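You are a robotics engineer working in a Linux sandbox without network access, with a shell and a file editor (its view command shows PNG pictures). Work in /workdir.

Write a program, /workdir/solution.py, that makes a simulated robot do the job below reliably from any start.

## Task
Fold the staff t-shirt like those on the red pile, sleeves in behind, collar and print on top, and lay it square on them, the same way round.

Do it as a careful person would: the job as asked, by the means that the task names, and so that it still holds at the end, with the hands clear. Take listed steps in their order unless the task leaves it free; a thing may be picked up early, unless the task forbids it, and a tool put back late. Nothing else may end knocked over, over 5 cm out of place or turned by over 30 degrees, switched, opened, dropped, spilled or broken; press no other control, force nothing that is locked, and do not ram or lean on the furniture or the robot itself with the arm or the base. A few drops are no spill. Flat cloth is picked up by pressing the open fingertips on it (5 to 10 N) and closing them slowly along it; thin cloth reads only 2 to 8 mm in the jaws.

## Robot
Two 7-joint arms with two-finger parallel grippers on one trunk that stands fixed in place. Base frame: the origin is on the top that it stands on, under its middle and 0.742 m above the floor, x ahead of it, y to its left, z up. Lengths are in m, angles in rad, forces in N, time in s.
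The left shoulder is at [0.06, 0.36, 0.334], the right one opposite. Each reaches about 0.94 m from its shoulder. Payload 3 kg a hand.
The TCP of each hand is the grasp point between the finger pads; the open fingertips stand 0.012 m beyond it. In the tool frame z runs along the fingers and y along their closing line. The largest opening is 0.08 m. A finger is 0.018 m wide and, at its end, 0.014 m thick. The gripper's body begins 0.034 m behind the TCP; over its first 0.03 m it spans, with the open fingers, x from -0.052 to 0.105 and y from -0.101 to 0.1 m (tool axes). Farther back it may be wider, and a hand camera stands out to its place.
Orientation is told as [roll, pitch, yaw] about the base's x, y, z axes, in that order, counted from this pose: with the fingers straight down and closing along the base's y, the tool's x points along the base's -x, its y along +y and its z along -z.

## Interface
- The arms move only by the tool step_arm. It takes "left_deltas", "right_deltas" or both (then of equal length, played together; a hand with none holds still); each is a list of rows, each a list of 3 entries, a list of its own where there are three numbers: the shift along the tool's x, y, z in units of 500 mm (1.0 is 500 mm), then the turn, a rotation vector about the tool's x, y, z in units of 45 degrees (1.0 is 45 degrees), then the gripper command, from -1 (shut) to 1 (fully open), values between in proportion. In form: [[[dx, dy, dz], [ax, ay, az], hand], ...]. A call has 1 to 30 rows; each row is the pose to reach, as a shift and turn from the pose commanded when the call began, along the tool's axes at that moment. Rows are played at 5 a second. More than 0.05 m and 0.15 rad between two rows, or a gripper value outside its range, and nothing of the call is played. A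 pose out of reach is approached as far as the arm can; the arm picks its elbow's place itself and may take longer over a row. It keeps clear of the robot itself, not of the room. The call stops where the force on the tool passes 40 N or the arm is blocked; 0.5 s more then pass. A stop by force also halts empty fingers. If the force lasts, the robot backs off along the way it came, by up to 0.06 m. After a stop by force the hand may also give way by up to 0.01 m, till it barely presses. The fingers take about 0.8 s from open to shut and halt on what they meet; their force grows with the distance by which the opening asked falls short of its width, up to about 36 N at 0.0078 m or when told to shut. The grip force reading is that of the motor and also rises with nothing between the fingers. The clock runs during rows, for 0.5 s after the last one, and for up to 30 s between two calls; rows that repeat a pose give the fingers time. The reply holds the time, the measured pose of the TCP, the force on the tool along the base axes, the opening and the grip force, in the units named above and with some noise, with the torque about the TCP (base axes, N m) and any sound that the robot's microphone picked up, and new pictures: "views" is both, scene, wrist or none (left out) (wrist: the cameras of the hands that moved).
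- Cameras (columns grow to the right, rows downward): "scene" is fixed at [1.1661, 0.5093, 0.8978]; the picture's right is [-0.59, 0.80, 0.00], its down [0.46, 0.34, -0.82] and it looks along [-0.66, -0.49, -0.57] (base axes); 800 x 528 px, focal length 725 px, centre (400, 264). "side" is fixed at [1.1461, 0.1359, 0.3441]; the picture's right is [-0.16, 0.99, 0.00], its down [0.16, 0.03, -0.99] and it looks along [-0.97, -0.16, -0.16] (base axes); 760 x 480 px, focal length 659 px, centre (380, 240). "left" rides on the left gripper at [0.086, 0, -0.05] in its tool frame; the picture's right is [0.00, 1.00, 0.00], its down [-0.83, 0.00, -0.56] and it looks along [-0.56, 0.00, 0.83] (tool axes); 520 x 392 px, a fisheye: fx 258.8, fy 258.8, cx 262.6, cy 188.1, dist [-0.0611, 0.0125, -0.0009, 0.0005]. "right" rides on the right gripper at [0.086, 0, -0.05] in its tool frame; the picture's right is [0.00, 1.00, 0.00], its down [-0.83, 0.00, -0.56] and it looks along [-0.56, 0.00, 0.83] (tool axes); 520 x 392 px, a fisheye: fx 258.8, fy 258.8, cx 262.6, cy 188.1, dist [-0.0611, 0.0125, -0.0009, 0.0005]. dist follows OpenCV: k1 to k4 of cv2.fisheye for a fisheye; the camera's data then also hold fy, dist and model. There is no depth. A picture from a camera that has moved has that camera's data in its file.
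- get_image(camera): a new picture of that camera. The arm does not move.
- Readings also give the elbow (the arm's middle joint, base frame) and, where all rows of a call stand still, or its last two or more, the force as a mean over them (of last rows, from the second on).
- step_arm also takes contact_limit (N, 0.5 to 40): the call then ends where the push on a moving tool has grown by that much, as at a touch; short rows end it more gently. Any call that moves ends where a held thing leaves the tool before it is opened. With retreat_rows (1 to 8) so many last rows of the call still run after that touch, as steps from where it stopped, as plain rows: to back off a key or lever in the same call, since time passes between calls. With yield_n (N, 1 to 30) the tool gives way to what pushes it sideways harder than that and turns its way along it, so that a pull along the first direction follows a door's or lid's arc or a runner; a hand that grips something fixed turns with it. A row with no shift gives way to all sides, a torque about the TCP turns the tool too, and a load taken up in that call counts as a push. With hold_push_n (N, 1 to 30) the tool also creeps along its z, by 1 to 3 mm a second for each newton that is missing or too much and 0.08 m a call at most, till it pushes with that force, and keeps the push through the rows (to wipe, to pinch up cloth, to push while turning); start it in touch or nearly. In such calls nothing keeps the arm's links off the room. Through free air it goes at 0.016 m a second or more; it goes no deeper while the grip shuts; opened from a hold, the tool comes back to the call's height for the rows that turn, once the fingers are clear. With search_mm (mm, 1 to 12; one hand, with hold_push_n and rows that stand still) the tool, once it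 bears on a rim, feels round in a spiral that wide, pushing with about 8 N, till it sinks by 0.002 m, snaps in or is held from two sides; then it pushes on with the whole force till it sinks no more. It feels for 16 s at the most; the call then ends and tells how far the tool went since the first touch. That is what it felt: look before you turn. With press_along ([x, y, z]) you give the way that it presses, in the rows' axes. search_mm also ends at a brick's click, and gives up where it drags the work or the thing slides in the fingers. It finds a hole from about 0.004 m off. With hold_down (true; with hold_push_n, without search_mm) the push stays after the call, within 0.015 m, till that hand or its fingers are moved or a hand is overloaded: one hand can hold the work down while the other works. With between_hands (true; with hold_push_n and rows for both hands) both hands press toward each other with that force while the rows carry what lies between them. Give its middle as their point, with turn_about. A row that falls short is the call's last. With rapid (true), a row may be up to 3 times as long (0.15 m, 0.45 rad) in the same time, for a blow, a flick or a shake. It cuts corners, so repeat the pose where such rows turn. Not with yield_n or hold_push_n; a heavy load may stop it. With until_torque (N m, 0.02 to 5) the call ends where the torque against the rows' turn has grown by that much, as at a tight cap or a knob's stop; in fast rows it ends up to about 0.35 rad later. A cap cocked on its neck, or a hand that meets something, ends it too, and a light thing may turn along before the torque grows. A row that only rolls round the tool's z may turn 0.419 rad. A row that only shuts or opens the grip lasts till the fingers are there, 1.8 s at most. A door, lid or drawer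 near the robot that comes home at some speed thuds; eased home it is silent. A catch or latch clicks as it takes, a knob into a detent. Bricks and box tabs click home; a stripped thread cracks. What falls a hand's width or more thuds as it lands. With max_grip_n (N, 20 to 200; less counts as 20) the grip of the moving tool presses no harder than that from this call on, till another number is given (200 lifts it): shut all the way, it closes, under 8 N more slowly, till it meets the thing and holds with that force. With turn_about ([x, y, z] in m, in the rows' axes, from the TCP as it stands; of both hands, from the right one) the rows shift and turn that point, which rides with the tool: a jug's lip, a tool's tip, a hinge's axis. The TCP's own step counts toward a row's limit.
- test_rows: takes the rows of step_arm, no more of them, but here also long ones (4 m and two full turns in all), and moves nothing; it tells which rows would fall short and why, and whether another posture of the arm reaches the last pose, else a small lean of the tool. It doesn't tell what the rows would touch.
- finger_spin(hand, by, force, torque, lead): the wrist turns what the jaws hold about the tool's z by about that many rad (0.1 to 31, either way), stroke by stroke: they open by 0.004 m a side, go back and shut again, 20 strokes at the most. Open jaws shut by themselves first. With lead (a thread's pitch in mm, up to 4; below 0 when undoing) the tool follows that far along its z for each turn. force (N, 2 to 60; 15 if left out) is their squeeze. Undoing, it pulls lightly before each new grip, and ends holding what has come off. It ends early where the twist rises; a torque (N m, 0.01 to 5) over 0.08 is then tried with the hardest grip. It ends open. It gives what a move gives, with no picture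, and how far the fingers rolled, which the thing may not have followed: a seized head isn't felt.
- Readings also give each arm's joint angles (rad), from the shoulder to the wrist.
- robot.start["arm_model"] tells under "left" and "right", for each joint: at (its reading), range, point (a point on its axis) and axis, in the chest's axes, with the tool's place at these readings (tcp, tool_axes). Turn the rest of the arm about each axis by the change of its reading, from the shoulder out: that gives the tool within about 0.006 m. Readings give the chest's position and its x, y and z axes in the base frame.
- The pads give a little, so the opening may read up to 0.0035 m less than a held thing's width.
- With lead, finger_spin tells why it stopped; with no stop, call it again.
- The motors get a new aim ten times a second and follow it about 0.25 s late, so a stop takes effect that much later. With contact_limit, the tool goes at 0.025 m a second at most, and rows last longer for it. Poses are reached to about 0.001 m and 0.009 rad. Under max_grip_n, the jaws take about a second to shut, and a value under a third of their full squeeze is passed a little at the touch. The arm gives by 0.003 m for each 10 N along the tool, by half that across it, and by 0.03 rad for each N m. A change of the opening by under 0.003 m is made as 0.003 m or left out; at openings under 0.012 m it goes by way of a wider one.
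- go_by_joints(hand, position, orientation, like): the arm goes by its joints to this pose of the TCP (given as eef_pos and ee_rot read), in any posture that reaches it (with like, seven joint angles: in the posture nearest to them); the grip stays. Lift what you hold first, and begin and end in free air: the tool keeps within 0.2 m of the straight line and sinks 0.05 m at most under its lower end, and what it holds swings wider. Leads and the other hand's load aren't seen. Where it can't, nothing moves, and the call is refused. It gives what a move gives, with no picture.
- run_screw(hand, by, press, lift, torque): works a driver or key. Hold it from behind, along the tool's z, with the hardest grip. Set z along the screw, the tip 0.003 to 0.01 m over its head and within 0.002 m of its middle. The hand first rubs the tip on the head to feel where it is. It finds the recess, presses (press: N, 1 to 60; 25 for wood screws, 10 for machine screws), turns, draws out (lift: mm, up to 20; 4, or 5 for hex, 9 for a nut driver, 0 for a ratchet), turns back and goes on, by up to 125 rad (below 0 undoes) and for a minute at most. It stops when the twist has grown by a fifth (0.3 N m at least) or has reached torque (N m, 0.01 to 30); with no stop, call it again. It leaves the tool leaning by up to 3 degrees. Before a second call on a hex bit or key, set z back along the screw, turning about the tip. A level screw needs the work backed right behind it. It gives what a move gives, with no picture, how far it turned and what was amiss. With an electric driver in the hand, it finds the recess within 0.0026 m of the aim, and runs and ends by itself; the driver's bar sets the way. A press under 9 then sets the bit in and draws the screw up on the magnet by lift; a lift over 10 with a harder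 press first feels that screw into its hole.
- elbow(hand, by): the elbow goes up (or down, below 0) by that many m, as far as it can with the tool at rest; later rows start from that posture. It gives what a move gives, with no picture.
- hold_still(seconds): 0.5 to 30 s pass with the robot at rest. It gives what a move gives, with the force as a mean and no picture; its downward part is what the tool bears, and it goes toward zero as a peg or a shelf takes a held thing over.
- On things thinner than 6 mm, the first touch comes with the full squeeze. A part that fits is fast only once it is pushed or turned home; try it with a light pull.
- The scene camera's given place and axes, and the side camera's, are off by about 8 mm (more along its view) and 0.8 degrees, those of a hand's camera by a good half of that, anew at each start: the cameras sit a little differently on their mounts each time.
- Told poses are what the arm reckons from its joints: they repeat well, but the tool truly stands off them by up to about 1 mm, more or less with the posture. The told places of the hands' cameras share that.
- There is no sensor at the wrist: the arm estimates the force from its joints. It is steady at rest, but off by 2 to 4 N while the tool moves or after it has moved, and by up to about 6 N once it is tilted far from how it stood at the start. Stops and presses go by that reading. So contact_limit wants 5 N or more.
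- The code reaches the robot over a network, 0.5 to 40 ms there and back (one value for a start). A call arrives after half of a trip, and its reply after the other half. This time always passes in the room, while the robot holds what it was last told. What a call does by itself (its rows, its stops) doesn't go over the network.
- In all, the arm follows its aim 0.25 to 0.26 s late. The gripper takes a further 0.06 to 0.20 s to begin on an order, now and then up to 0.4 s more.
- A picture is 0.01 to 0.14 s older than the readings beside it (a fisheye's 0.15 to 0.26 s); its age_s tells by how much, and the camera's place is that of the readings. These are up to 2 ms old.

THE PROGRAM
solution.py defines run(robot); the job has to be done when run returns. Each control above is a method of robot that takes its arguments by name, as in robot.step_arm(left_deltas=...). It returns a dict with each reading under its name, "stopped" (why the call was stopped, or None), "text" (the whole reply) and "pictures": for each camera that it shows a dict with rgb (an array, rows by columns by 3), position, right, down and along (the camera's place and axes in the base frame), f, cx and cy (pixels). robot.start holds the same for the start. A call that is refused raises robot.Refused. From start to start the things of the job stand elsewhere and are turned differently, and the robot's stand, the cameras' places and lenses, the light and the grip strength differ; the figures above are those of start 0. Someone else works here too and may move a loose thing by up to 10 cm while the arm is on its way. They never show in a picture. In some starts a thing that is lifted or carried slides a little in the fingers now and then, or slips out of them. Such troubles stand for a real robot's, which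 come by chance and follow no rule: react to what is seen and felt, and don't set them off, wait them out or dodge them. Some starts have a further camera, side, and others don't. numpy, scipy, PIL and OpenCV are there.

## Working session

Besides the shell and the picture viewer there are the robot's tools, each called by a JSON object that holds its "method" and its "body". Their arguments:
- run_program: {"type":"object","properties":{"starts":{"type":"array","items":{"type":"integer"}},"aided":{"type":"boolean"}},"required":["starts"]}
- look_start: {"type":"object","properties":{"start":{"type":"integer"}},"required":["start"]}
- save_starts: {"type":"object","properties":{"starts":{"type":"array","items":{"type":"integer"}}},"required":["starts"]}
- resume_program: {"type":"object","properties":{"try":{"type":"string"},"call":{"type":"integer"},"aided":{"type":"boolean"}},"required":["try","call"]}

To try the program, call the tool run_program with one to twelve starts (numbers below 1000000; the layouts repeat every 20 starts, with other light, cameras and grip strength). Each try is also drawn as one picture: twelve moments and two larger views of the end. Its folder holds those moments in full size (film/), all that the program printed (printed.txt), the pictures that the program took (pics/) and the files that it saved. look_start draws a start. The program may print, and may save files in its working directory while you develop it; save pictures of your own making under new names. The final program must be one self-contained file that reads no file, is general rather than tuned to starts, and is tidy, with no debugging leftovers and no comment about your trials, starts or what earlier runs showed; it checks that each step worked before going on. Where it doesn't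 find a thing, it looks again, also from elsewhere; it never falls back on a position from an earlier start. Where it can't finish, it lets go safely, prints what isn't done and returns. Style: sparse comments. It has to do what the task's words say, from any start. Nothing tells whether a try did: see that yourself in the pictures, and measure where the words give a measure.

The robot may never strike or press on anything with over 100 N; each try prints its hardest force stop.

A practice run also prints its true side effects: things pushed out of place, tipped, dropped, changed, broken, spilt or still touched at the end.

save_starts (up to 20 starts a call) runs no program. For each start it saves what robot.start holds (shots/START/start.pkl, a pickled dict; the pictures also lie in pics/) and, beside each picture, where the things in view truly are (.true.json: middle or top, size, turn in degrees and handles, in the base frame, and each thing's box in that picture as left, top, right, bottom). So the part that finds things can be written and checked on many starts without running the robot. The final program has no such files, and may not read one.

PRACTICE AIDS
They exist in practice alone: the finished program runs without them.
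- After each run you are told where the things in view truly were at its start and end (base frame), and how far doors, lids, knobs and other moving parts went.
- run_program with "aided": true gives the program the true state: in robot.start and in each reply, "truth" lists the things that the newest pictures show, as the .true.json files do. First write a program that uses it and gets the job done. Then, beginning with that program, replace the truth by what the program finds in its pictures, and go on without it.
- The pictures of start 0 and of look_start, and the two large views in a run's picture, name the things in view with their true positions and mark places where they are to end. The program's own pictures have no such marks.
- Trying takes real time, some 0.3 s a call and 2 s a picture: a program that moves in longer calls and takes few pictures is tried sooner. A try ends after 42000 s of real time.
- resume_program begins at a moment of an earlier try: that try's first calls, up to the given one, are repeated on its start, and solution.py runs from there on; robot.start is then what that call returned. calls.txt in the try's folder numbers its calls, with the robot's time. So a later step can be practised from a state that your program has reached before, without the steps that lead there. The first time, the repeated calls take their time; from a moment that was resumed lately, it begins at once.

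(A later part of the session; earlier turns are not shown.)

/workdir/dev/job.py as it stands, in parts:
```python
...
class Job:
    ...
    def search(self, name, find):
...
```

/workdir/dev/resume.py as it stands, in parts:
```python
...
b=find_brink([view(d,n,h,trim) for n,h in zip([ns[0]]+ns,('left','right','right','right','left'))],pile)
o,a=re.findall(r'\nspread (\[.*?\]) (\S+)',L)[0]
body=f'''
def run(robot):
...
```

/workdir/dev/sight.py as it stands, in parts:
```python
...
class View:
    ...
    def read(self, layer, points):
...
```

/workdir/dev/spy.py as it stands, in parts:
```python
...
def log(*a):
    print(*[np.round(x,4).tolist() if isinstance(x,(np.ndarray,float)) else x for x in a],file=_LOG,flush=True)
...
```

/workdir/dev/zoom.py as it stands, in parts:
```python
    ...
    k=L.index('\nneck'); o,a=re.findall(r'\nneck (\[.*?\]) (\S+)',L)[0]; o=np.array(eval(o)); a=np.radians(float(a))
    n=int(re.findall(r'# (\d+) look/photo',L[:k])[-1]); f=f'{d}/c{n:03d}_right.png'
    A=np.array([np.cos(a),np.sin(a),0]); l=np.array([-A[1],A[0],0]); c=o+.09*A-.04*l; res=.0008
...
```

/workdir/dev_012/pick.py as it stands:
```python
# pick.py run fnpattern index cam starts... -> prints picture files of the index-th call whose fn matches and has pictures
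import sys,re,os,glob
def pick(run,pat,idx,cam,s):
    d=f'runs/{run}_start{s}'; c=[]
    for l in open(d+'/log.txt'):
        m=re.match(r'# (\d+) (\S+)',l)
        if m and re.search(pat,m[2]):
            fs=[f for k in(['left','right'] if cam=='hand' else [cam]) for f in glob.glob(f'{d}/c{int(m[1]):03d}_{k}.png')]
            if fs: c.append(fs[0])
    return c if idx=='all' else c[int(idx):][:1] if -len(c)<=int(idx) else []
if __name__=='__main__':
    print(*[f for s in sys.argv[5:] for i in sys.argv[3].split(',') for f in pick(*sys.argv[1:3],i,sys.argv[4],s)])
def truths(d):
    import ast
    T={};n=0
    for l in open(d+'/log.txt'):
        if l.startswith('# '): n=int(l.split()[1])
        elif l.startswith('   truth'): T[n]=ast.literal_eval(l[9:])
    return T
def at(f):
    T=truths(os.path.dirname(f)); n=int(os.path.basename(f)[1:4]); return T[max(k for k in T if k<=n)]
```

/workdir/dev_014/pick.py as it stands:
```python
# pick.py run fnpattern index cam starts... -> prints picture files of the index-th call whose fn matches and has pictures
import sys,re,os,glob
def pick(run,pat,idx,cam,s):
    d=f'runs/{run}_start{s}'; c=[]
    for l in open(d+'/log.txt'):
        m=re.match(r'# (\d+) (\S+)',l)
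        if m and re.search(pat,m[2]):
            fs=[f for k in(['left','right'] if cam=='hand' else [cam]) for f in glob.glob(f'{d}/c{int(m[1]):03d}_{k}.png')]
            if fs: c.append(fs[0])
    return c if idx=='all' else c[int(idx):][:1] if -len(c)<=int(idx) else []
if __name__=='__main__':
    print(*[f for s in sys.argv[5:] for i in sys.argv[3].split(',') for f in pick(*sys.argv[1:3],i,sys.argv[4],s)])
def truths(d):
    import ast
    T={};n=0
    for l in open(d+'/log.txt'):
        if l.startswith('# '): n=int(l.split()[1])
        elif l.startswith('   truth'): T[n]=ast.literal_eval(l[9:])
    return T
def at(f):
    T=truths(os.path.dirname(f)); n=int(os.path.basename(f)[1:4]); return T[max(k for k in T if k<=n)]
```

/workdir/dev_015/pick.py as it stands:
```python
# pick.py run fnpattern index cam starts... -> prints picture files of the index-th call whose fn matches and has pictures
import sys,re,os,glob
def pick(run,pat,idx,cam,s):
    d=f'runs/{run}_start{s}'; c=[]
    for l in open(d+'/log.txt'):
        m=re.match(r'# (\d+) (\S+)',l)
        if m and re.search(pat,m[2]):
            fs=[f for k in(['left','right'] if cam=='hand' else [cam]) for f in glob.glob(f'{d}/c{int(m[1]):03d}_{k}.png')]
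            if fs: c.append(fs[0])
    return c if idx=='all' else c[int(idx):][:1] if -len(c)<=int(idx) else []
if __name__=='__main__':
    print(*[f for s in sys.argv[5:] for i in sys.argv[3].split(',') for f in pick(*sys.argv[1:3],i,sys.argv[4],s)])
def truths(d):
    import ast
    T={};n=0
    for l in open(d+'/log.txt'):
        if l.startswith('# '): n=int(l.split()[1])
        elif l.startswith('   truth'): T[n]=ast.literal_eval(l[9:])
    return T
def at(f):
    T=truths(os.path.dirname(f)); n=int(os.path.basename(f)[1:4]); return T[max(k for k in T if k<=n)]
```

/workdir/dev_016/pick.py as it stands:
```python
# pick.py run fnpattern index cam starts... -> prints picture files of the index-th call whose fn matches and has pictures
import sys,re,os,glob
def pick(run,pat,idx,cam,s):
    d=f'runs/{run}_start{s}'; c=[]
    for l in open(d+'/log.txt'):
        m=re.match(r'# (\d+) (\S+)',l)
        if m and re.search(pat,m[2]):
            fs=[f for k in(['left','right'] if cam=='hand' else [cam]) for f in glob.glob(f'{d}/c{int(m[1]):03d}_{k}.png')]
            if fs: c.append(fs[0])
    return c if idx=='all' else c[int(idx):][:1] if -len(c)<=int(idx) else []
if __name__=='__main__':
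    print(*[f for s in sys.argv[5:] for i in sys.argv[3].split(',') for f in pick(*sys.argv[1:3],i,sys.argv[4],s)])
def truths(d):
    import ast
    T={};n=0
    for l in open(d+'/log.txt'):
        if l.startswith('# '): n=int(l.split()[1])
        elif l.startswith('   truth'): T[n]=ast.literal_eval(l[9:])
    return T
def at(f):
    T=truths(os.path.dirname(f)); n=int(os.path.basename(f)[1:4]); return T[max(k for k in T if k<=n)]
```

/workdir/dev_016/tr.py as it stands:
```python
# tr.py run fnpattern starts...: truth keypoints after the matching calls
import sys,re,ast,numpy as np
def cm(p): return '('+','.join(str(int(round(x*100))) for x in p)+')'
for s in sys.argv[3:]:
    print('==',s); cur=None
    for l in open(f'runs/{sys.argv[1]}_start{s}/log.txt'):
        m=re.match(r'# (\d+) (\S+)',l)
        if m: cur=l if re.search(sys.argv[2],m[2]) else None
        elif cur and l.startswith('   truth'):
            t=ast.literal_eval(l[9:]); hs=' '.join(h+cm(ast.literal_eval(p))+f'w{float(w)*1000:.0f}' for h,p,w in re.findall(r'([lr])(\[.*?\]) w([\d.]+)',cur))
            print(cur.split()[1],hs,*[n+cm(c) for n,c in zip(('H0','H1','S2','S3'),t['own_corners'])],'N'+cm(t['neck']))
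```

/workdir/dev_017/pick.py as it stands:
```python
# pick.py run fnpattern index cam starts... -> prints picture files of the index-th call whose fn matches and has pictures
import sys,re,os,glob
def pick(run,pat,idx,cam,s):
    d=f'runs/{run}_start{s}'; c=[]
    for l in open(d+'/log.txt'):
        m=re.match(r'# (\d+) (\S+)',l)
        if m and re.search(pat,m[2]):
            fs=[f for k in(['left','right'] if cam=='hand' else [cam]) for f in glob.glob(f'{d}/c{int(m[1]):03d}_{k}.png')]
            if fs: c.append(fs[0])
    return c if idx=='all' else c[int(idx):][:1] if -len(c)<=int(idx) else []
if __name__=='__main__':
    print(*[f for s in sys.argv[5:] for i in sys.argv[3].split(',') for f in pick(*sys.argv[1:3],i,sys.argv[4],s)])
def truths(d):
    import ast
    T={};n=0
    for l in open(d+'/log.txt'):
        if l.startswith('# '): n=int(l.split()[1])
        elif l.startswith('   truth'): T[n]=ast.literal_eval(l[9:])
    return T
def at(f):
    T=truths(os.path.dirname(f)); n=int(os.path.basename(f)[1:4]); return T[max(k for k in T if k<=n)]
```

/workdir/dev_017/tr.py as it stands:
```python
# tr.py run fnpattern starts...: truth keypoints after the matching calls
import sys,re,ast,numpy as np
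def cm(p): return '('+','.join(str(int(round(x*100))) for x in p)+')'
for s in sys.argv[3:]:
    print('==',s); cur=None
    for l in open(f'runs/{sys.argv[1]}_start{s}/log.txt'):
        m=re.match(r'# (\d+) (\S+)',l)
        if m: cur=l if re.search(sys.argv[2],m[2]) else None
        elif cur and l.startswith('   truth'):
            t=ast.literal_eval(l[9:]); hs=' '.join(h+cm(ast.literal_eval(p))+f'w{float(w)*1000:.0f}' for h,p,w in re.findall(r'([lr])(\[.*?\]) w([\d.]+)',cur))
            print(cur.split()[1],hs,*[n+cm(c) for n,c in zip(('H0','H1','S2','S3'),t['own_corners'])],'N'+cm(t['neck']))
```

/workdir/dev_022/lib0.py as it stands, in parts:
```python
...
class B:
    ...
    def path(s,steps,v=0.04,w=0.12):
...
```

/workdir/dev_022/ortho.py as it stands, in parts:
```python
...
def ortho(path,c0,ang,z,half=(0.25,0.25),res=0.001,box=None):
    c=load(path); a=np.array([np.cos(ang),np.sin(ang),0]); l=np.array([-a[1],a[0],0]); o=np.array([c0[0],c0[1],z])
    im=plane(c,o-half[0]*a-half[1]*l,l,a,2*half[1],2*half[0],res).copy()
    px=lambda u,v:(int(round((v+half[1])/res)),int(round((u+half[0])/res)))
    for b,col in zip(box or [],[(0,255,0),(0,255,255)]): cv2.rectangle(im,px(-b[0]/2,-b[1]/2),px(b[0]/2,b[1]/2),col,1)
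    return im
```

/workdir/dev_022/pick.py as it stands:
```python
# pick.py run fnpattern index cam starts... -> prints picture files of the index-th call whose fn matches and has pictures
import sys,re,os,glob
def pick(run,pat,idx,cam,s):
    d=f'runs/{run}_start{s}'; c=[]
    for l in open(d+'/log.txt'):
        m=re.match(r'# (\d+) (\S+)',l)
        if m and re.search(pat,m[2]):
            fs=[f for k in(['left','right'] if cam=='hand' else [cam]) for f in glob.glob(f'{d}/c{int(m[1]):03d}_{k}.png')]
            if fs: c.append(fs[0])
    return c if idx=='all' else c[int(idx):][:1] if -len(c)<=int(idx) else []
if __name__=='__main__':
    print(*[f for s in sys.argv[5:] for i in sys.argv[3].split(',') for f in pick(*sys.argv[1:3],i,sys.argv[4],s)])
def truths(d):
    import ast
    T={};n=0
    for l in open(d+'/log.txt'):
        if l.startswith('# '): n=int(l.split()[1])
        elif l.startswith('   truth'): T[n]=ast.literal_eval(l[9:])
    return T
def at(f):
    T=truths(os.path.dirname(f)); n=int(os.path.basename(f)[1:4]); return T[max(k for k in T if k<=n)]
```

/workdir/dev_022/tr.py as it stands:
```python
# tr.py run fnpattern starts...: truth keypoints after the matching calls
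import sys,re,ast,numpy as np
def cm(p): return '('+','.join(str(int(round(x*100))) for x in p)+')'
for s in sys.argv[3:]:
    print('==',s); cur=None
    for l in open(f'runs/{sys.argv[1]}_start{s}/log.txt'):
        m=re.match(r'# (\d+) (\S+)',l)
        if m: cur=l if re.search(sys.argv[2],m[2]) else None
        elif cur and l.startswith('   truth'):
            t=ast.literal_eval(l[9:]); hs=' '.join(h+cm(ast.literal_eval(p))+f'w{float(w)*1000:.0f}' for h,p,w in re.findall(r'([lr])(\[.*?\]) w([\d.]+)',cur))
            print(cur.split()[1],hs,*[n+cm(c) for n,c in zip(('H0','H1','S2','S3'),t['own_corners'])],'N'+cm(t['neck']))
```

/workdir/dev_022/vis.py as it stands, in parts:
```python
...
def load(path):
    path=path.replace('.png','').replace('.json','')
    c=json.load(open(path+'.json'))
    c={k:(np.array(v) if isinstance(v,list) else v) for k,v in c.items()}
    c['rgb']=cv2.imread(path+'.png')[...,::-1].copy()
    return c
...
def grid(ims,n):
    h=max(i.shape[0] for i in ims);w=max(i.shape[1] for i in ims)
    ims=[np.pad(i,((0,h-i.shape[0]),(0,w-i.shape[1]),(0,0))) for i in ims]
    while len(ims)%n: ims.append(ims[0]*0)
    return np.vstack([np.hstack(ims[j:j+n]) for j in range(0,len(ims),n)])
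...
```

View /workdir/v/a.jpg

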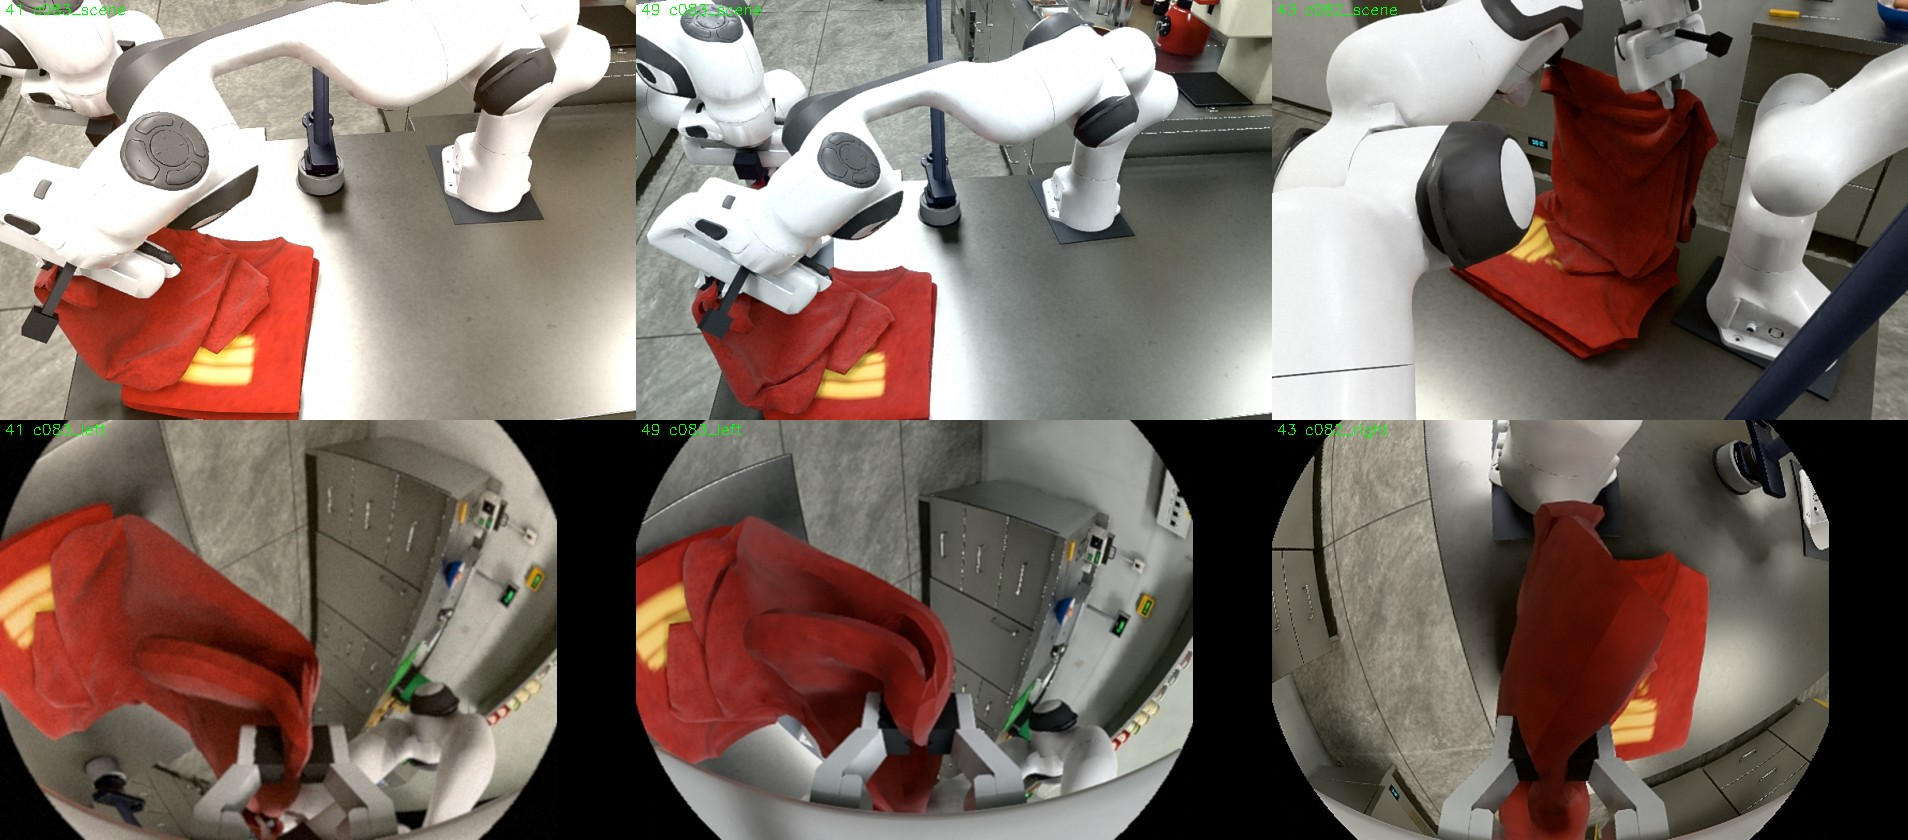

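```bash
cd /workdir; cat > dev/jq.py <<'E'
# jq.py run hand fnregex starts : joint angles after matching calls
import sys,re,numpy as np
run,h,fn=sys.argv[1:4]
for s in sys.argv[4:]:
    print('==',s); cur=None
    for l in open(f'runs/{run}_start{s}/log.txt'):
        m=re.match(r'# (\d+) (\S+)',l)
        if m: cur=l if re.search(fn,m[2]) else None
        elif cur and l.startswith('   state'):
            q=eval(re.findall(r'\((\[.*?\]),',l)[h=='r']); p=re.search(h+r'(\[.*?\]) w',cur)
            print(cur.split()[1],cur.split()[2][-12:],p and p[1],np.round(q,2).tolist())
E
python3 dev/jq.py 024 r 'lay_on|press_and' 41 49 59 53 48| cut -c1-110; python3 dev/jq.py 022 r 'lay_on' 20 26 29 31 35 | cut -c1-110 | grep -v '0.1[0-9]*\] \['
```

```text
== 41
75 ess_and_shut [0.297, 0.221, 0.017] [-1.37, -0.85, 2.59, 1.89, 0.54, 0.5, 0.92]
76 ess_and_shut None [-1.37, -0.85, 2.59, 1.89, 0.54, 0.5, 0.92]
77 /lay_on_pile [0.293, 0.077, 0.336] [-1.13, 0.33, 2.26, 2.3, -0.27, 0.98, 1.29]
78 /lay_on_pile [0.298, 0.062, 0.576] [-1.2, 0.54, 2.49, 1.94, -0.36, 1.33, 1.49]
80 /lay_on_pile [0.285, -0.017, 0.577] [-1.27, 0.69, 2.56, 1.99, -0.33, 1.56, 1.49]
81 raise_elbows [0.286, -0.017, 0.577] [-1.58, 0.59, 2.73, 2.0, -0.17, 1.51, 1.34]
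82 /lay_on_pile [0.276, -0.081, 0.552] [-1.47, 0.81, 2.71, 2.16, -0.39, 1.62, 1.46]
83 /lay_on_pile [0.24, -0.315, 0.329] [-1.87, 1.46, 2.32, 2.76, -0.48, 1.92, 1.24]
84 /lay_on_pile [0.28, -0.057, 0.068] [-0.24, 0.52, 1.13, 2.56, -0.96, 0.87, 1.88]
85 /lay_on_pile [0.28, -0.057, 0.068] [-0.24, 0.52, 1.13, 2.56, -0.96, 0.87, 1.88]
86 /lay_on_pile [0.278, -0.037, 0.134] [-0.46, 0.42, 1.46, 2.54, -0.74, 0.98, 1.75]
== 49
75 ess_and_shut [0.351, 0.313, 0.014] [0.76, 1.13, 0.61, 1.33, -0.96, 0.94, 1.81]
76 ess_and_shut None [0.76, 1.13, 0.61, 1.33, -0.96, 0.94, 1.81]
77 /lay_on_pile [0.332, 0.169, 0.332] [-0.26, 0.17, 1.4, 2.1, -0.3, 0.8, 1.42]
78 /lay_on_pile [0.302, 0.039, 0.571] [-1.16, 0.64, 2.48, 2.0, -0.48, 1.36, 1.56]
80 /lay_on_pile [0.29, -0.039, 0.572] [-1.2, 0.72, 2.53, 1.97, -0.42, 1.68, 1.52]
81 raise_elbows [0.29, -0.039, 0.572] [-1.74, 0.56, 2.83, 2.0, -0.17, 1.58, 1.28]
82 /lay_on_pile [0.28, -0.103, 0.547] [-1.54, 0.89, 2.78, 2.26, -0.5, 1.58, 1.47]
83 /lay_on_pile [0.242, -0.336, 0.322] [-2.0, 1.53, 2.39, 2.84, -0.56, 1.9, 1.14]
84 /lay_on_pile [0.282, -0.078, 0.063] [-0.18, 0.4, 1.04, 2.63, -0.94, 0.76, 1.85]
85 /lay_on_pile [0.282, -0.077, 0.062] [-0.17, 0.4, 1.03, 2.62, -0.94, 0.76, 1.85]
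86 /lay_on_pile [0.278, -0.057, 0.129] [-0.55, 0.18, 1.52, 2.63, -0.57, 0.82, 1.62]
104 ess_and_shut [0.399, -0.319, 0.058] [-0.22, 0.16, 0.32, 2.76, -0.82, 0.44, -0.5]
== 59
74 ess_and_shut [0.384, 0.274, 0.013] [0.69, 1.06, 0.58, 1.46, -1.06, 0.89, 1.9]
75 ess_and_shut None [0.69, 1.06, 0.58, 1.46, -1.06, 0.89, 1.9]
76 /lay_on_pile [0.362, 0.133, 0.33] [-0.14, -0.07, 1.17, 2.19, -0.06, 0.71, 1.23]
77 /lay_on_pile [0.264, 0.093, 0.57] [0.21, -0.58, 0.66, 2.0, 0.54, 1.24, 0.77]
79 /lay_on_pile [0.264, 0.014, 0.57] [0.18, -0.63, 0.61, 1.96, 0.33, 1.55, 0.75]
80 raise_elbows [0.264, 0.014, 0.57] [0.49, -0.54, 0.43, 1.97, 0.18, 1.51, 0.89]
81 /lay_on_pile [0.263, -0.051, 0.545] [0.51, -0.71, 0.33, 2.17, 0.19, 1.49, 0.78]
82 /lay_on_pile [0.262, -0.288, 0.321] [0.4, -0.92, -0.05, 2.82, -0.03, 1.53, 0.39]
83 /lay_on_pile [0.262, -0.026, 0.06] [0.58, 0.44, 0.56, 2.35, -0.66, 1.08, 1.68]
84 /lay_on_pile [0.262, -0.026, 0.06] [0.57, 0.44, 0.56, 2.35, -0.66, 1.08, 1.68]
85 /lay_on_pile [0.253, 0.014, 0.118] [0.6, 0.36, 0.62, 2.26, -0.54, 1.22, 1.61]
== 53
74 ess_and_shut [0.224, 0.092, 0.012] [-1.1, -0.67, 2.46, 2.32, 1.02, 0.48, 0.06]
75 ess_and_shut None [-1.1, -0.67, 2.46, 2.32, 1.02, 0.48, 0.06]
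76 /lay_on_pile [0.284, -0.04, 0.332] [0.0, -0.6, 0.82, 2.44, 0.48, 1.33, 0.08]
77 /lay_on_pile [0.256, 0.023, 0.572] [-0.07, -0.55, 0.74, 1.8, 0.53, 1.82, 0.56]
79 /lay_on_pile [0.267, -0.056, 0.572] [-0.06, -0.63, 0.61, 1.88, 0.42, 1.93, 0.42]
80 raise_elbows [0.267, -0.056, 0.572] [0.81, -0.47, 0.07, 1.9, 0.14, 1.82, 0.76]
81 /lay_on_pile [0.275, -0.121, 0.547] [0.77, -0.66, 0.03, 2.12, 0.04, 1.73, 0.67]
82 /lay_on_pile [0.306, -0.353, 0.321] [0.56, -0.91, -0.46, 2.76, -0.3, 1.5, 0.24]
83 /lay_on_pile [0.271, -0.092, 0.062] [1.01, 0.24, -0.03, 2.57, -0.27, 0.83, 1.08]
84 /lay_on_pile [0.271, -0.092, 0.062] [1.01, 0.24, -0.03, 2.57, -0.27, 0.83, 1.08]
85 /lay_on_pile [0.276, -0.058, 0.123] [1.02, 0.14, 0.01, 2.48, -0.22, 1.03, 1.05]
103 ess_and_shut [0.45, -0.292, 0.056] [0.45, 0.24, -0.22, 2.71, 0.25, 0.2, -1.71]
141 ess_and_shut None [1.04, 0.54, 0.17, 2.33, -0.3, 0.29, 1.78]
== 48
74 ess_and_shut [0.471, -0.092, 0.018] [0.68, 0.5, -0.09, 2.34, -0.32, 0.36, -0.98]
== 20
45 /lay_on_pile [0.265, -0.05, 0.333] [0.71, -0.5, 0.24, 2.53, 0.16, 1.2, 0.37]
46 /lay_on_pile [0.247, 0.067, 0.573] [0.7, -0.27, 0.33, 1.73, 0.21, 1.67, 0.75]
48 /lay_on_pile [0.27, -0.011, 0.573] [0.66, -0.38, 0.25, 1.81, 0.15, 1.78, 0.62]
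49 /lay_on_pile [0.288, -0.072, 0.548] [0.63, -0.5, 0.17, 1.99, 0.13, 1.75, 0.5]
50 /lay_on_pile [0.356, -0.299, 0.324] [0.46, -0.74, -0.22, 2.72, -0.16, 1.26, 0.07]
51 /lay_on_pile [0.282, -0.048, 0.063] [0.76, 0.32, 0.27, 2.45, -0.48, 0.89, 1.15]
52 /lay_on_pile [0.282, -0.048, 0.063] [0.76, 0.32, 0.27, 2.45, -0.48, 0.89, 1.15]
== 26
47 /lay_on_pile [0.294, -0.001, 0.331] [-0.25, -0.53, 1.04, 2.28, 0.56, 1.42, 0.33]
48 /lay_on_pile [0.218, 0.148, 0.572] [-0.23, -0.3, 1.12, 1.6, 0.68, 1.7, 0.74]
50 /lay_on_pile [0.235, 0.071, 0.571] [-0.17, -0.44, 0.89, 1.7, 0.67, 1.88, 0.58]
51 /lay_on_pile [0.249, 0.007, 0.546] [-0.18, -0.47, 0.84, 1.76, 0.51, 2.01, 0.48]
52 /lay_on_pile [0.299, -0.223, 0.322] [-0.16, -0.75, 0.55, 2.64, 0.35, 1.54, -0.09]
== 29
48 /lay_on_pile [0.328, 0.144, 0.332] [-0.4, 0.38, 1.59, 2.07, -0.47, 1.01, 1.44]
49 /lay_on_pile [0.304, 0.038, 0.572] [-1.0, 0.71, 2.38, 1.96, -0.49, 1.43, 1.59]
51 /lay_on_pile [0.291, -0.042, 0.572] [-1.1, 0.78, 2.49, 1.97, -0.49, 1.72, 1.58]
52 raise_elbows [0.291, -0.042, 0.572] [-1.68, 0.58, 2.79, 2.0, -0.2, 1.59, 1.3]
53 /lay_on_pile [0.281, -0.105, 0.547] [-1.55, 0.89, 2.78, 2.26, -0.5, 1.58, 1.46]
54 /lay_on_pile [0.244, -0.338, 0.322] [-2.03, 1.52, 2.31, 2.8, -0.51, 1.89, 1.1]
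55 /lay_on_pile [0.285, -0.079, 0.063] [-0.2, 0.41, 1.05, 2.62, -0.96, 0.77, 1.87]
56 /lay_on_pile [0.285, -0.078, 0.062] [-0.19, 0.42, 1.04, 2.62, -0.97, 0.77, 1.87]
== 31
44 /lay_on_pile [0.364, -0.002, 0.337] [-1.1, 0.5, 2.08, 2.28, -0.45, 1.18, 0.94]
45 /lay_on_pile [0.238, 0.05, 0.578] [-1.04, 0.5, 2.46, 1.81, -0.27, 1.64, 1.17]
47 /lay_on_pile [0.259, -0.027, 0.578] [-1.11, 0.65, 2.51, 1.88, -0.35, 1.8, 1.15]
48 raise_elbows [0.259, -0.027, 0.577] [-1.45, 0.53, 2.69, 1.89, -0.2, 1.75, 1.0]
49 /lay_on_pile [0.276, -0.089, 0.553] [-1.38, 0.76, 2.62, 2.05, -0.33, 1.77, 1.04]
50 /lay_on_pile [0.336, -0.318, 0.328] [-1.81, 1.38, 2.26, 2.68, -0.77, 1.75, 0.73]
51 /lay_on_pile [0.267, -0.066, 0.068] [-0.02, 0.61, 1.07, 2.44, -0.93, 1.24, 1.56]
52 /lay_on_pile [0.267, -0.066, 0.068] [-0.02, 0.61, 1.07, 2.44, -0.93, 1.24, 1.55]
== 35
47 /lay_on_pile [0.313, -0.005, 0.337] [-0.96, 0.59, 2.0, 2.25, -0.32, 1.35, 0.99]
48 /lay_on_pile [0.145, 0.039, 0.578] [-0.78, 0.49, 2.35, 1.74, -0.09, 1.87, 1.17]
50 /lay_on_pile [0.18, -0.033, 0.578] [-0.89, 0.71, 2.44, 1.86, -0.18, 1.94, 1.19]
51 raise_elbows [0.18, -0.032, 0.578] [-1.28, 0.55, 2.64, 1.87, -0.03, 1.91, 0.98]
52 /lay_on_pile [0.208, -0.091, 0.552] [-1.28, 0.74, 2.6, 2.03, -0.13, 1.92, 0.98]
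53 /lay_on_pile [0.311, -0.303, 0.326] [-1.7, 1.31, 2.26, 2.65, -0.68, 1.86, 0.64]
54 /lay_on_pile [0.195, -0.067, 0.068] [0.1, 0.6, 1.06, 2.47, -0.73, 1.24, 1.35]
55 /lay_on_pile [0.196, -0.067, 0.067] [0.1, 0.6, 1.06, 2.47, -0.73, 1.24, 1.36]
```

```bash
cd /workdir; grep -h REFUSED runs/02[24]_*/log.txt | cut -c1-200 | sed 's/# [0-9]* //' | sort | uniq -c; grep -c go_by_joints runs/024_*/calls.txt | tr '\n' ' '; python3 - <<'E'
import re,glob,numpy as np
k=0
for d in sorted(glob.glob('/workdir/runs/02[24]_*')):
    ns=[int(l.split()[0].strip(':.')) for l in open(d+'/calls.txt') if 'go_by_joints' in l]
    L=open(d+'/log.txt').read()
    for n in ns:
        m=re.search(rf'# {n} \S+ t (\S+) ([lr])(\[.*?\]).*\n   state (.*)',L); p=re.search(rf'# {n-1} \S+ t (\S+) .*\n   state (.*)',L)
        if not m or not p: continue
        q=lambda s:np.round(eval(re.findall(r'\((\[.*?\]),',s)[m[2]=='r'])[:4],2).tolist()
        k+=1
        if k%4==0: print(d[-2:],n,m[2],m[3],q(p[2]),q(m[4]),round(float(m[1])-float(p[1]),1))
E
python3 dev/jq.py 024 r '.' 41 | sed -n '66,76p'; python3 dev/jq.py 024 r '.' 49 | sed -n '68,76p'
```

```text
runs/024_start41/calls.txt:1 runs/024_start42/calls.txt:0 runs/024_start43/calls.txt:0 runs/024_start44/calls.txt:0 runs/024_start45/calls.txt:1 runs/024_start48/calls.txt:0 runs/024_start49/calls.txt:1 runs/024_start52/calls.txt:0 runs/024_start53/calls.txt:0 runs/024_start56/calls.txt:0 runs/024_start57/calls.txt:0 runs/024_start59/calls.txt:0 38 5 l [0.469, -0.138, 0.422] [-1.36, -0.6, 1.9, 1.41] [0.86, 0.3, 0.03, 1.44] 4.4
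65 halve/halve [0.512, -0.093, 0.441] [0.6, 0.1, -0.14, 1.63, 0.17, 1.74, 0.46]
66 e/photograph [0.511, -0.093, 0.44] [0.6, 0.09, -0.14, 1.64, 0.16, 1.73, 0.46]
67 halve/halve [0.274, -0.107, 0.073] [0.72, 0.12, 0.07, 2.72, 0.47, 0.64, 0.37]
68 halve/halve [0.273, -0.102, 0.073] [0.72, 0.12, 0.08, 2.72, 0.47, 0.64, 0.38]
69 k/photograph [0.357, -0.69, 0.36] [0.42, -0.66, -1.03, 2.26, -0.61, 1.4, -0.62]
70 raise_elbows [0.358, -0.69, 0.36] [-0.24, -0.34, -0.52, 2.3, -0.25, 1.23, -0.93]
71 crease/pinch [0.296, 0.22, 0.041] [-1.35, -0.79, 2.56, 1.92, 0.49, 0.54, 0.95]
72 pinch/touch [0.296, 0.22, 0.018] [-1.37, -0.84, 2.58, 1.9, 0.52, 0.51, 0.93]
73 crease/pinch None [-1.37, -0.84, 2.58, 1.9, 0.53, 0.51, 0.93]
74 pinch/touch None [-1.37, -0.84, 2.58, 1.9, 0.53, 0.52, 0.93]
75 ess_and_shut [0.297, 0.221, 0.017] [-1.37, -0.85, 2.59, 1.89, 0.54, 0.5, 0.92]
67 halve/halve [0.298, -0.019, 0.067] [0.63, 0.29, 0.24, 2.49, 0.43, 0.65, 0.58]
68 halve/halve [0.299, -0.015, 0.067] [0.63, 0.29, 0.24, 2.48, 0.43, 0.65, 0.59]
69 k/photograph [0.357, -0.691, 0.362] [0.29, -0.55, -0.96, 2.27, -0.51, 1.34, -0.71]
70 raise_elbows [0.358, -0.69, 0.361] [-0.15, -0.36, -0.6, 2.29, -0.28, 1.24, -0.9]
71 crease/pinch [0.348, 0.311, 0.039] [0.75, 1.07, 0.62, 1.37, -0.93, 0.96, 1.8]
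72 pinch/touch [0.349, 0.312, 0.016] [0.75, 1.12, 0.61, 1.34, -0.96, 0.94, 1.81]
73 crease/pinch None [0.75, 1.12, 0.61, 1.34, -0.96, 0.94, 1.81]
74 pinch/touch None [0.75, 1.12, 0.61, 1.34, -0.96, 0.94, 1.81]
75 ess_and_shut [0.351, 0.313, 0.014] [0.76, 1.13, 0.61, 1.33, -0.96, 0.94, 1.81]
```

```bash
cd /workdir; cat dev/end.py | head -20; for r in 022 017 016; do echo $r; python3 dev/end.py $r | grep -E '^(4|5|7|8|10|17|18|24|27|30|38) '; done; grep -E '^# [0-9]+ \S*lay_on' runs/017_start5/log.txt | cut -c1-120
```

```text
# end.py run [starts]: true corners (cm) in the true pile frame at the first check, thickness
import sys,re,ast,json,glob,numpy as np; sys.path.insert(0,'dev')
from pick import truths
run=sys.argv[1]
for s in sys.argv[2:] or sorted((d.split('start')[1] for d in glob.glob(f'runs/{run}_start*')),key=int):
    d=f'runs/{run}_start{s}'; L=open(d+'/log.txt').read()
    if 'middle of the pile' not in L: continue
    m=re.findall(r'   pile (.*)',L)
    P=ast.literal_eval(m[0]) if m else {'centre':[.355,-.071,.023],'yaw':103} if s=='26' else [t for t in json.load(open(f'shots/{int(s)%20}/pics/000_scene.true.json'))['things'] if t['name'].startswith('folded')][0]
    a=np.radians(P['yaw']-90); R=np.array([[np.cos(a),np.sin(a),0],[-np.sin(a),np.cos(a),0],[0,0,1]]); T=truths(d)
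    n=int(re.findall(r'# (\d+) look/photo',L[:L.index('middle of the pile')])[-1]); t=T[n]
    f=lambda p:'(%5.1f,%5.1f,%3.1f)'%tuple(100*(R@(np.array(p)-P['centre'])-[0,0,.01]))
    print(s,*re.findall(r"'t': (\S+), 'lean': ([\d.]+)",L)[:1],*map(f,t['corners']),'N',f(t['neck']),'C',f(t['centre']),'top %.1f'%(100*(t['top_z']-P['centre'][2]-.01)))
    print('     ',*[n+f(c) for n,c in zip(('H0','H1','S2','S3'),t['own_corners'])])
022
24 ('0.002', '0.15') (-16.5, 15.2,0.6) (-16.7,-14.0,-0.2) ( 17.8,-11.0,2.6) ( 17.2, 14.0,1.6) N (-18.2,  0.7,-0.2) C (  1.2,  1.3,0.9) top 4.4
27 ('0.002', '0.15') (-15.6, 14.0,0.9) (-15.9,-13.8,0.4) ( 17.6,-10.5,3.1) ( 18.3, 12.7,1.4) N (-17.0,  0.9,-0.0) C (  1.4,  0.1,1.1) top 4.9
30 ('0.005', '0.35') (-18.5,-10.8,1.2) ( 16.9,-12.2,2.5) ( 18.2, 12.4,1.9) (-15.7, 13.2,1.0) N (-17.6, -1.7,-0.2) C (  1.2,  0.5,1.0) top 4.5
38 ('0.005', '0.15') (-15.4, 14.9,1.2) (-18.3,-10.9,0.5) ( 16.5,-12.9,3.5) ( 18.4, 13.8,1.9) N (-17.9, -0.1,0.5) C (  1.2,  0.7,1.6) top 4.2
017
016
# 43 lay_on_pile t 136.3 l[0.522, -0.028, 0.33] w0.006 r[0.328, -0.182, 0.332] w0.006 ['scene']  
# 44 lay_on_pile t 140.0 l[0.568, -0.134, 0.569] w0.006 r[0.382, -0.298, 0.571] w0.006 ['scene', 'right', 'left']  
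# 45 lay_on_pile t 142.5 l[0.628, -0.202, 0.549] w0.006 r[0.442, -0.365, 0.552] w0.006   
# 46 lay_on_pile t 146.2 l[0.712, -0.297, 0.329] w0.006 r[0.588, -0.531, 0.332] w0.006 ['scene']  
# 47 lay_on_pile t 151.2 l[0.592, -0.162, 0.059] w0.006 r[0.406, -0.327, 0.062] w0.006 ['scene', 'right', 'left']  
# 48 lay_on_pile t 152.4 l[0.592, -0.163, 0.059] w0.035 r[0.406, -0.327, 0.062] w0.035   
# 49 lay_on_pile t 153.7 l[0.564, -0.126, 0.112] w0.035 r[0.411, -0.301, 0.128] w0.035   
# 52 lay_on_pile get_image ['taken']
```

```bash
cd /workdir; python3 - <<'E'
import sys,json,glob,numpy as np; sys.path.insert(0,'dev')
from pick import truths
for d in sorted(glob.glob('runs/01[4-9]_start*')+glob.glob('runs/02[01]_*')+['runs/024_start44','runs/024_start43']):
    s=int(d.split('start')[1])
    if s%20 not in(5,7,8,10,17,18,4,3): continue
    P=[t for t in json.load(open(f'shots/{s%20}/pics/000_scene.true.json'))['things'] if t['name'].startswith('folded')][0]
    a=np.radians(P['yaw']-90); R=np.array([[np.cos(a),np.sin(a),0],[-np.sin(a),np.cos(a),0],[0,0,1]]); T=truths(d); t=T[max(T)]
    f=lambda p:'(%5.1f,%5.1f,%3.1f)'%tuple(100*(R@(np.array(p)-P['centre'])-[0,0,.01]))
    if np.linalg.norm(np.subtract(t['centre'],P['centre']))<.06: print(d[5:],*map(f,sorted(t['corners'],key=lambda p:(R@p)@[1,.1,0])),'top %.1f'%(100*(t['top_z']-P['centre'][2]-.01)))
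E
```

```text
014_start17 (-14.6,-14.8,1.5) (-15.9, 14.1,2.0) ( 18.1, 13.5,2.8) ( 21.0,-14.9,1.9) top 4.7
014_start18 (-14.0,-14.5,0.0) (-16.6, 13.1,1.3) ( 19.7,-10.1,2.2) ( 17.5, 14.3,1.3) top 5.1
014_start7 (-14.5, 14.8,0.6) (-11.6,-13.4,1.1) ( 15.0,-14.3,1.5) ( 18.8, 12.3,2.4) top 5.9
015_start10 (-13.9,-12.5,1.3) (-14.5, 13.0,0.6) ( 17.0,-14.4,3.7) ( 17.1, 12.9,2.0) top 5.1
015_start18 (-14.1,-15.6,0.3) (-14.7, 13.3,3.8) ( 17.5,-11.5,4.1) ( 16.8, 12.8,2.1) top 5.0
015_start4 (-11.3,-14.7,1.1) (-11.4, 13.4,1.9) ( 17.3, 13.3,1.0) ( 20.3, -9.1,5.0) top 6.2
015_start7 (-13.6,-12.0,0.1) (-15.2, 13.5,1.1) ( 17.7,-14.9,-1.4) ( 18.2, 13.6,2.5) top 4.7
016_start3 (-11.2,-15.1,-0.3) (-12.2, 14.0,0.8) ( 18.8,-15.2,3.1) ( 16.5, 13.0,1.4) top 5.1
016_start4 (-12.7,-14.1,1.8) (-12.7, 14.9,1.9) ( 17.5, 13.1,1.3) ( 21.4,-12.2,2.4) top 4.9
017_start3 (-16.2,-14.5,2.1) (-14.5, 14.0,0.1) ( 17.4,-12.4,2.8) ( 16.9, 12.1,0.9) top 4.4
017_start5 (-10.4,-15.3,0.8) (-12.6, 12.7,2.2) ( 13.8,-14.1,0.5) ( 21.8, 11.8,2.2) top 6.5
017_start8 (-15.4,-15.3,0.6) (-16.2, 13.6,2.1) ( 17.6,-13.9,3.5) ( 17.1, 11.7,0.6) top 4.5
024_start43 (-17.3,-12.5,1.4) (-15.4, 14.0,1.8) ( 14.3,-14.8,1.6) ( 18.0, 11.9,1.9) top 3.9
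024_start44 (-19.1,-11.4,0.1) (-15.6, 14.7,-0.2) ( 14.9,-12.9,1.5) ( 17.3, 12.0,1.2) top 4.6
```

```bash
cd /workdir; cat > dev/rec.py <<'E'
# rec.py run start:k ... : k-th collar look (rectified), with true keypoints
import sys,re,glob; sys.path.insert(0,'dev')
from vis import *; from ortho import ortho; from pick import *
run=sys.argv[1]; ims=[]
for sk in sys.argv[2:]:
    s,k=sk.split(':'); d=f'runs/{run}_start{s}'; L=open(d+'/log.txt').read()
    m=list(re.finditer(r'\nspread (\[.*?\]) (\S+)',L))[int(k)]; o=np.array(eval(m[1])); a=np.radians(float(m[2]))
    n=int(re.search(r'# (\d+) look/photo',L[m.end():])[1]); f=f'{d}/c{n:03d}_right.png'
    A=np.array([np.cos(a),np.sin(a),0]); l=np.array([-A[1],A[0],0]); c=o+.14*A-.04*l; res=.0017
    im=ortho(f,c,a,o[2]+.004,(.28,.42),res)
    px=lambda p:(int(((np.array(p)-c)@l+.42)/res),int(((np.array(p)-c)@A+.28)/res))
    t=at(f)
    for nme,p in zip(('H0','H1','S2','S3','N'),t['own_corners']+[t['neck']]): cv2.circle(im,px(p),2,(0,255,255),-1); cv2.putText(im,nme,px(p),0,.4,(0,255,255),1)
    cv2.putText(im,sk,(5,25),0,.8,(0,255,0),2); ims.append(im)
cv2.imwrite('v/a.jpg',grid(ims,4)[...,::-1],[1,90])
E
python3 dev/rec.py 024 45:2 45:3 48:2 48:3 49:3 53:3 56:3 56:4 57:3 57:4 57:5 59:0; python3 dev/tr.py 024 'hang|lowest$|hand_over|spread' 57 56 | awk '$1=="=="||$1>103' | cut -c1-130 | head -50
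```

```text
== 57
106 l(36,69,36)w80 H0(54,-41,4) H1(53,-39,4) S2(62,-44,5) S3(58,-38,3) N(52,-50,4)
107 r(37,0,104)w2 H0(29,13,60) H1(24,16,49) S2(35,2,57) S3(39,6,79) N(42,2,73)
111 l(36,1,41)w80 H0(32,6,58) H1(28,5,46) S2(40,-3,57) S3(41,3,78) N(45,0,73)
112 l(36,1,41)w2 H0(32,6,58) H1(28,5,46) S2(40,-3,57) S3(41,3,78) N(45,-1,73)
113 l(38,22,82)w2 r(38,-22,45)w2 H0(33,16,60) H1(31,22,68) S2(35,18,23) S3(47,-5,31) N(38,2,26)
114 r(38,-22,45)w80 H0(36,27,57) H1(34,27,66) S2(42,37,22) S3(37,19,16) N(40,33,17)
115 r(36,-69,35)w80 H0(36,22,56) H1(35,23,66) S2(43,24,20) S3(36,8,18) N(41,21,16)
116 l(38,0,104)w2 H0(42,1,78) H1(41,-2,90) S2(39,-9,44) S3(38,10,38) N(39,-4,38)
120 r(39,1,34)w80 H0(41,2,78) H1(41,-1,90) S2(40,-7,43) S3(36,10,38) N(38,-3,38)
121 r(39,1,34)w5 H0(41,1,78) H1(41,-1,90) S2(40,-8,43) S3(37,8,38) N(38,-4,38)
122 l(17,8,30)w2 r(38,-53,65)w5 H0(28,-16,15) H1(22,-4,30) S2(25,-45,39) S3(36,-53,39) N(34,-49,60)
123 l(40,21,3)w2 r(61,-39,38)w5 H0(46,-4,0) H1(44,10,2) S2(50,-32,11) S3(61,-39,12) N(57,-36,33)
124 r(80,-30,8)w5 H0(46,-3,0) H1(44,12,1) S2(64,-27,3) S3(71,-31,5) N(79,-27,7)
125 r(80,-30,8)w80 H0(46,-3,0) H1(44,12,1) S2(64,-27,3) S3(71,-31,5) N(81,-27,4)
134 r(36,-69,35)w80 H0(44,-6,0) H1(39,8,0) S2(65,-26,4) S3(71,-30,5) N(83,-23,1)
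135 l(38,-1,104)w2 H0(41,-2,38) H1(39,5,54) S2(33,-6,90) S3(39,6,52) N(44,-2,80)
139 r(39,-2,37)w80 H0(41,-2,38) H1(40,3,54) S2(34,-7,90) S3(40,5,52) N(46,-2,80)
140 r(39,-2,37)w2 H0(40,-3,37) H1(40,4,54) S2(34,-7,90) S3(40,5,52) N(46,-3,80)
141 l(16,7,30)w2 r(38,-53,65)w2 H0(39,-49,63) H1(31,-36,39) S2(17,-3,36) S3(31,-36,18) N(27,-10,14)
142 r(38,-53,65)w2 H0(38,-49,63) H1(32,-36,39) S2(17,-3,36) S3(32,-34,17) N(30,-9,15)
143 l(39,21,4)w2 r(61,-39,38)w2 H0(61,-36,37) H1(54,-22,12) S2(40,11,9) S3(46,-25,0) N(46,3,0)
144 r(80,-30,8)w2 H0(80,-27,7) H1(64,-15,2) S2(44,12,6) S3(47,-24,0) N(46,4,0)
145 r(80,-30,8)w80 H0(82,-26,0) H1(64,-15,2) S2(44,12,6) S3(47,-24,0) N(46,4,0)
148 r(36,-69,35)w80 H0(82,-26,0) H1(64,-15,2) S2(44,12,6) S3(47,-24,0) N(46,4,0)
150 l(38,-1,104)w2 H0(37,-2,37) H1(38,-2,54) S2(35,-6,91) S3(39,4,52) N(45,-4,79)
154 r(35,-4,36)w80 H0(37,-1,37) H1(38,-2,54) S2(35,-6,91) S3(40,5,52) N(45,-5,80)
155 r(35,-4,36)w3 H0(34,-2,37) H1(38,-2,54) S2(35,-6,90) S3(40,5,52) N(45,-4,80)
156 l(16,7,31)w2 r(38,-53,65)w3 H0(38,-52,62) H1(30,-38,31) S2(22,-1,34) S3(30,-36,17) N(27,-11,14)
157 r(38,-53,65)w3 H0(38,-52,62) H1(31,-38,31) S2(22,-1,34) S3(33,-35,17) N(29,-10,15)
158 l(39,21,4)w2 r(61,-39,38)w3 H0(61,-38,36) H1(52,-24,4) S2(45,13,7) S3(46,-27,0) N(42,0,0)
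159 r(80,-30,8)w3 H0(80,-28,6) H1(58,-20,2) S2(47,15,4) S3(48,-25,0) N(42,1,0)
160 r(80,-30,8)w80 H0(80,-27,1) H1(58,-20,2) S2(47,15,4) S3(48,-25,0) N(42,1,0)
== 56
104 l(36,69,36)w80 H0(55,-39,4) H1(50,-30,5) S2(57,-27,5) S3(48,-29,4) N(51,-39,4)
105 r(39,0,104)w4 H0(44,-4,78) H1(29,3,66) S2(29,9,61) S3(45,3,80) N(43,3,79)
109 r(38,0,84)w4 H0(46,-5,58) H1(33,0,45) S2(36,4,39) S3(47,2,60) N(45,2,59)
113 l(37,4,41)w80 H0(46,-5,58) H1(33,0,45) S2(36,4,39) S3(47,2,60) N(45,2,59)
114 l(37,4,41)w3 H0(46,-5,58) H1(33,0,45) S2(37,3,39) S3(47,2,60) N(45,2,59)
115 l(38,14,76)w3 r(38,-14,52)w4 H0(40,-8,23) H1(38,11,22) S2(38,16,74) S3(36,-18,24) N(37,6,40)
116 r(38,-14,52)w80 H0(41,16,0) H1(49,6,23) S2(38,16,74) S3(33,20,7) N(47,13,41)
117 r(36,-69,36)w80 H0(40,15,0) H1(44,12,22) S2(38,16,74) S3(30,16,7) N(45,17,40)
118 l(38,0,104)w3 H0(39,-1,26) H1(40,7,49) S2(38,-2,103) S3(42,-7,35) N(31,1,69)
122 r(38,0,29)w80 H0(38,3,26) H1(41,8,49) S2(38,-2,103) S3(38,-4,35) N(30,3,70)
123 r(38,0,29)w2 H0(38,1,25) H1(41,7,49) S2(38,-2,103) S3(38,-4,35) N(30,2,70)
124 l(14,11,30)w2 r(26,-52,66)w2 H0(27,-56,66) H1(21,-43,22) S2(14,13,30) S3(26,-36,18) N(13,-22,39)
125 r(26,-52,66)w2 H0(27,-56,66) H1(22,-43,22) S2(14,13,30) S3(26,-36,18) N(14,-22,38)
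126 l(39,21,3)w2 r(51,-43,39)w2 H0(51,-46,38) H1(36,-34,3) S2(39,22,2) S3(37,-31,2) N(39,-12,11)
127 r(72,-40,8)w2 H0(72,-43,8) H1(37,-34,4) S2(39,22,2) S3(37,-31,2) N(45,-12,7)
128 r(72,-40,8)w80 H0(78,-42,8) H1(37,-34,4) S2(39,22,2) S3(37,-31,2) N(45,-11,7)
```

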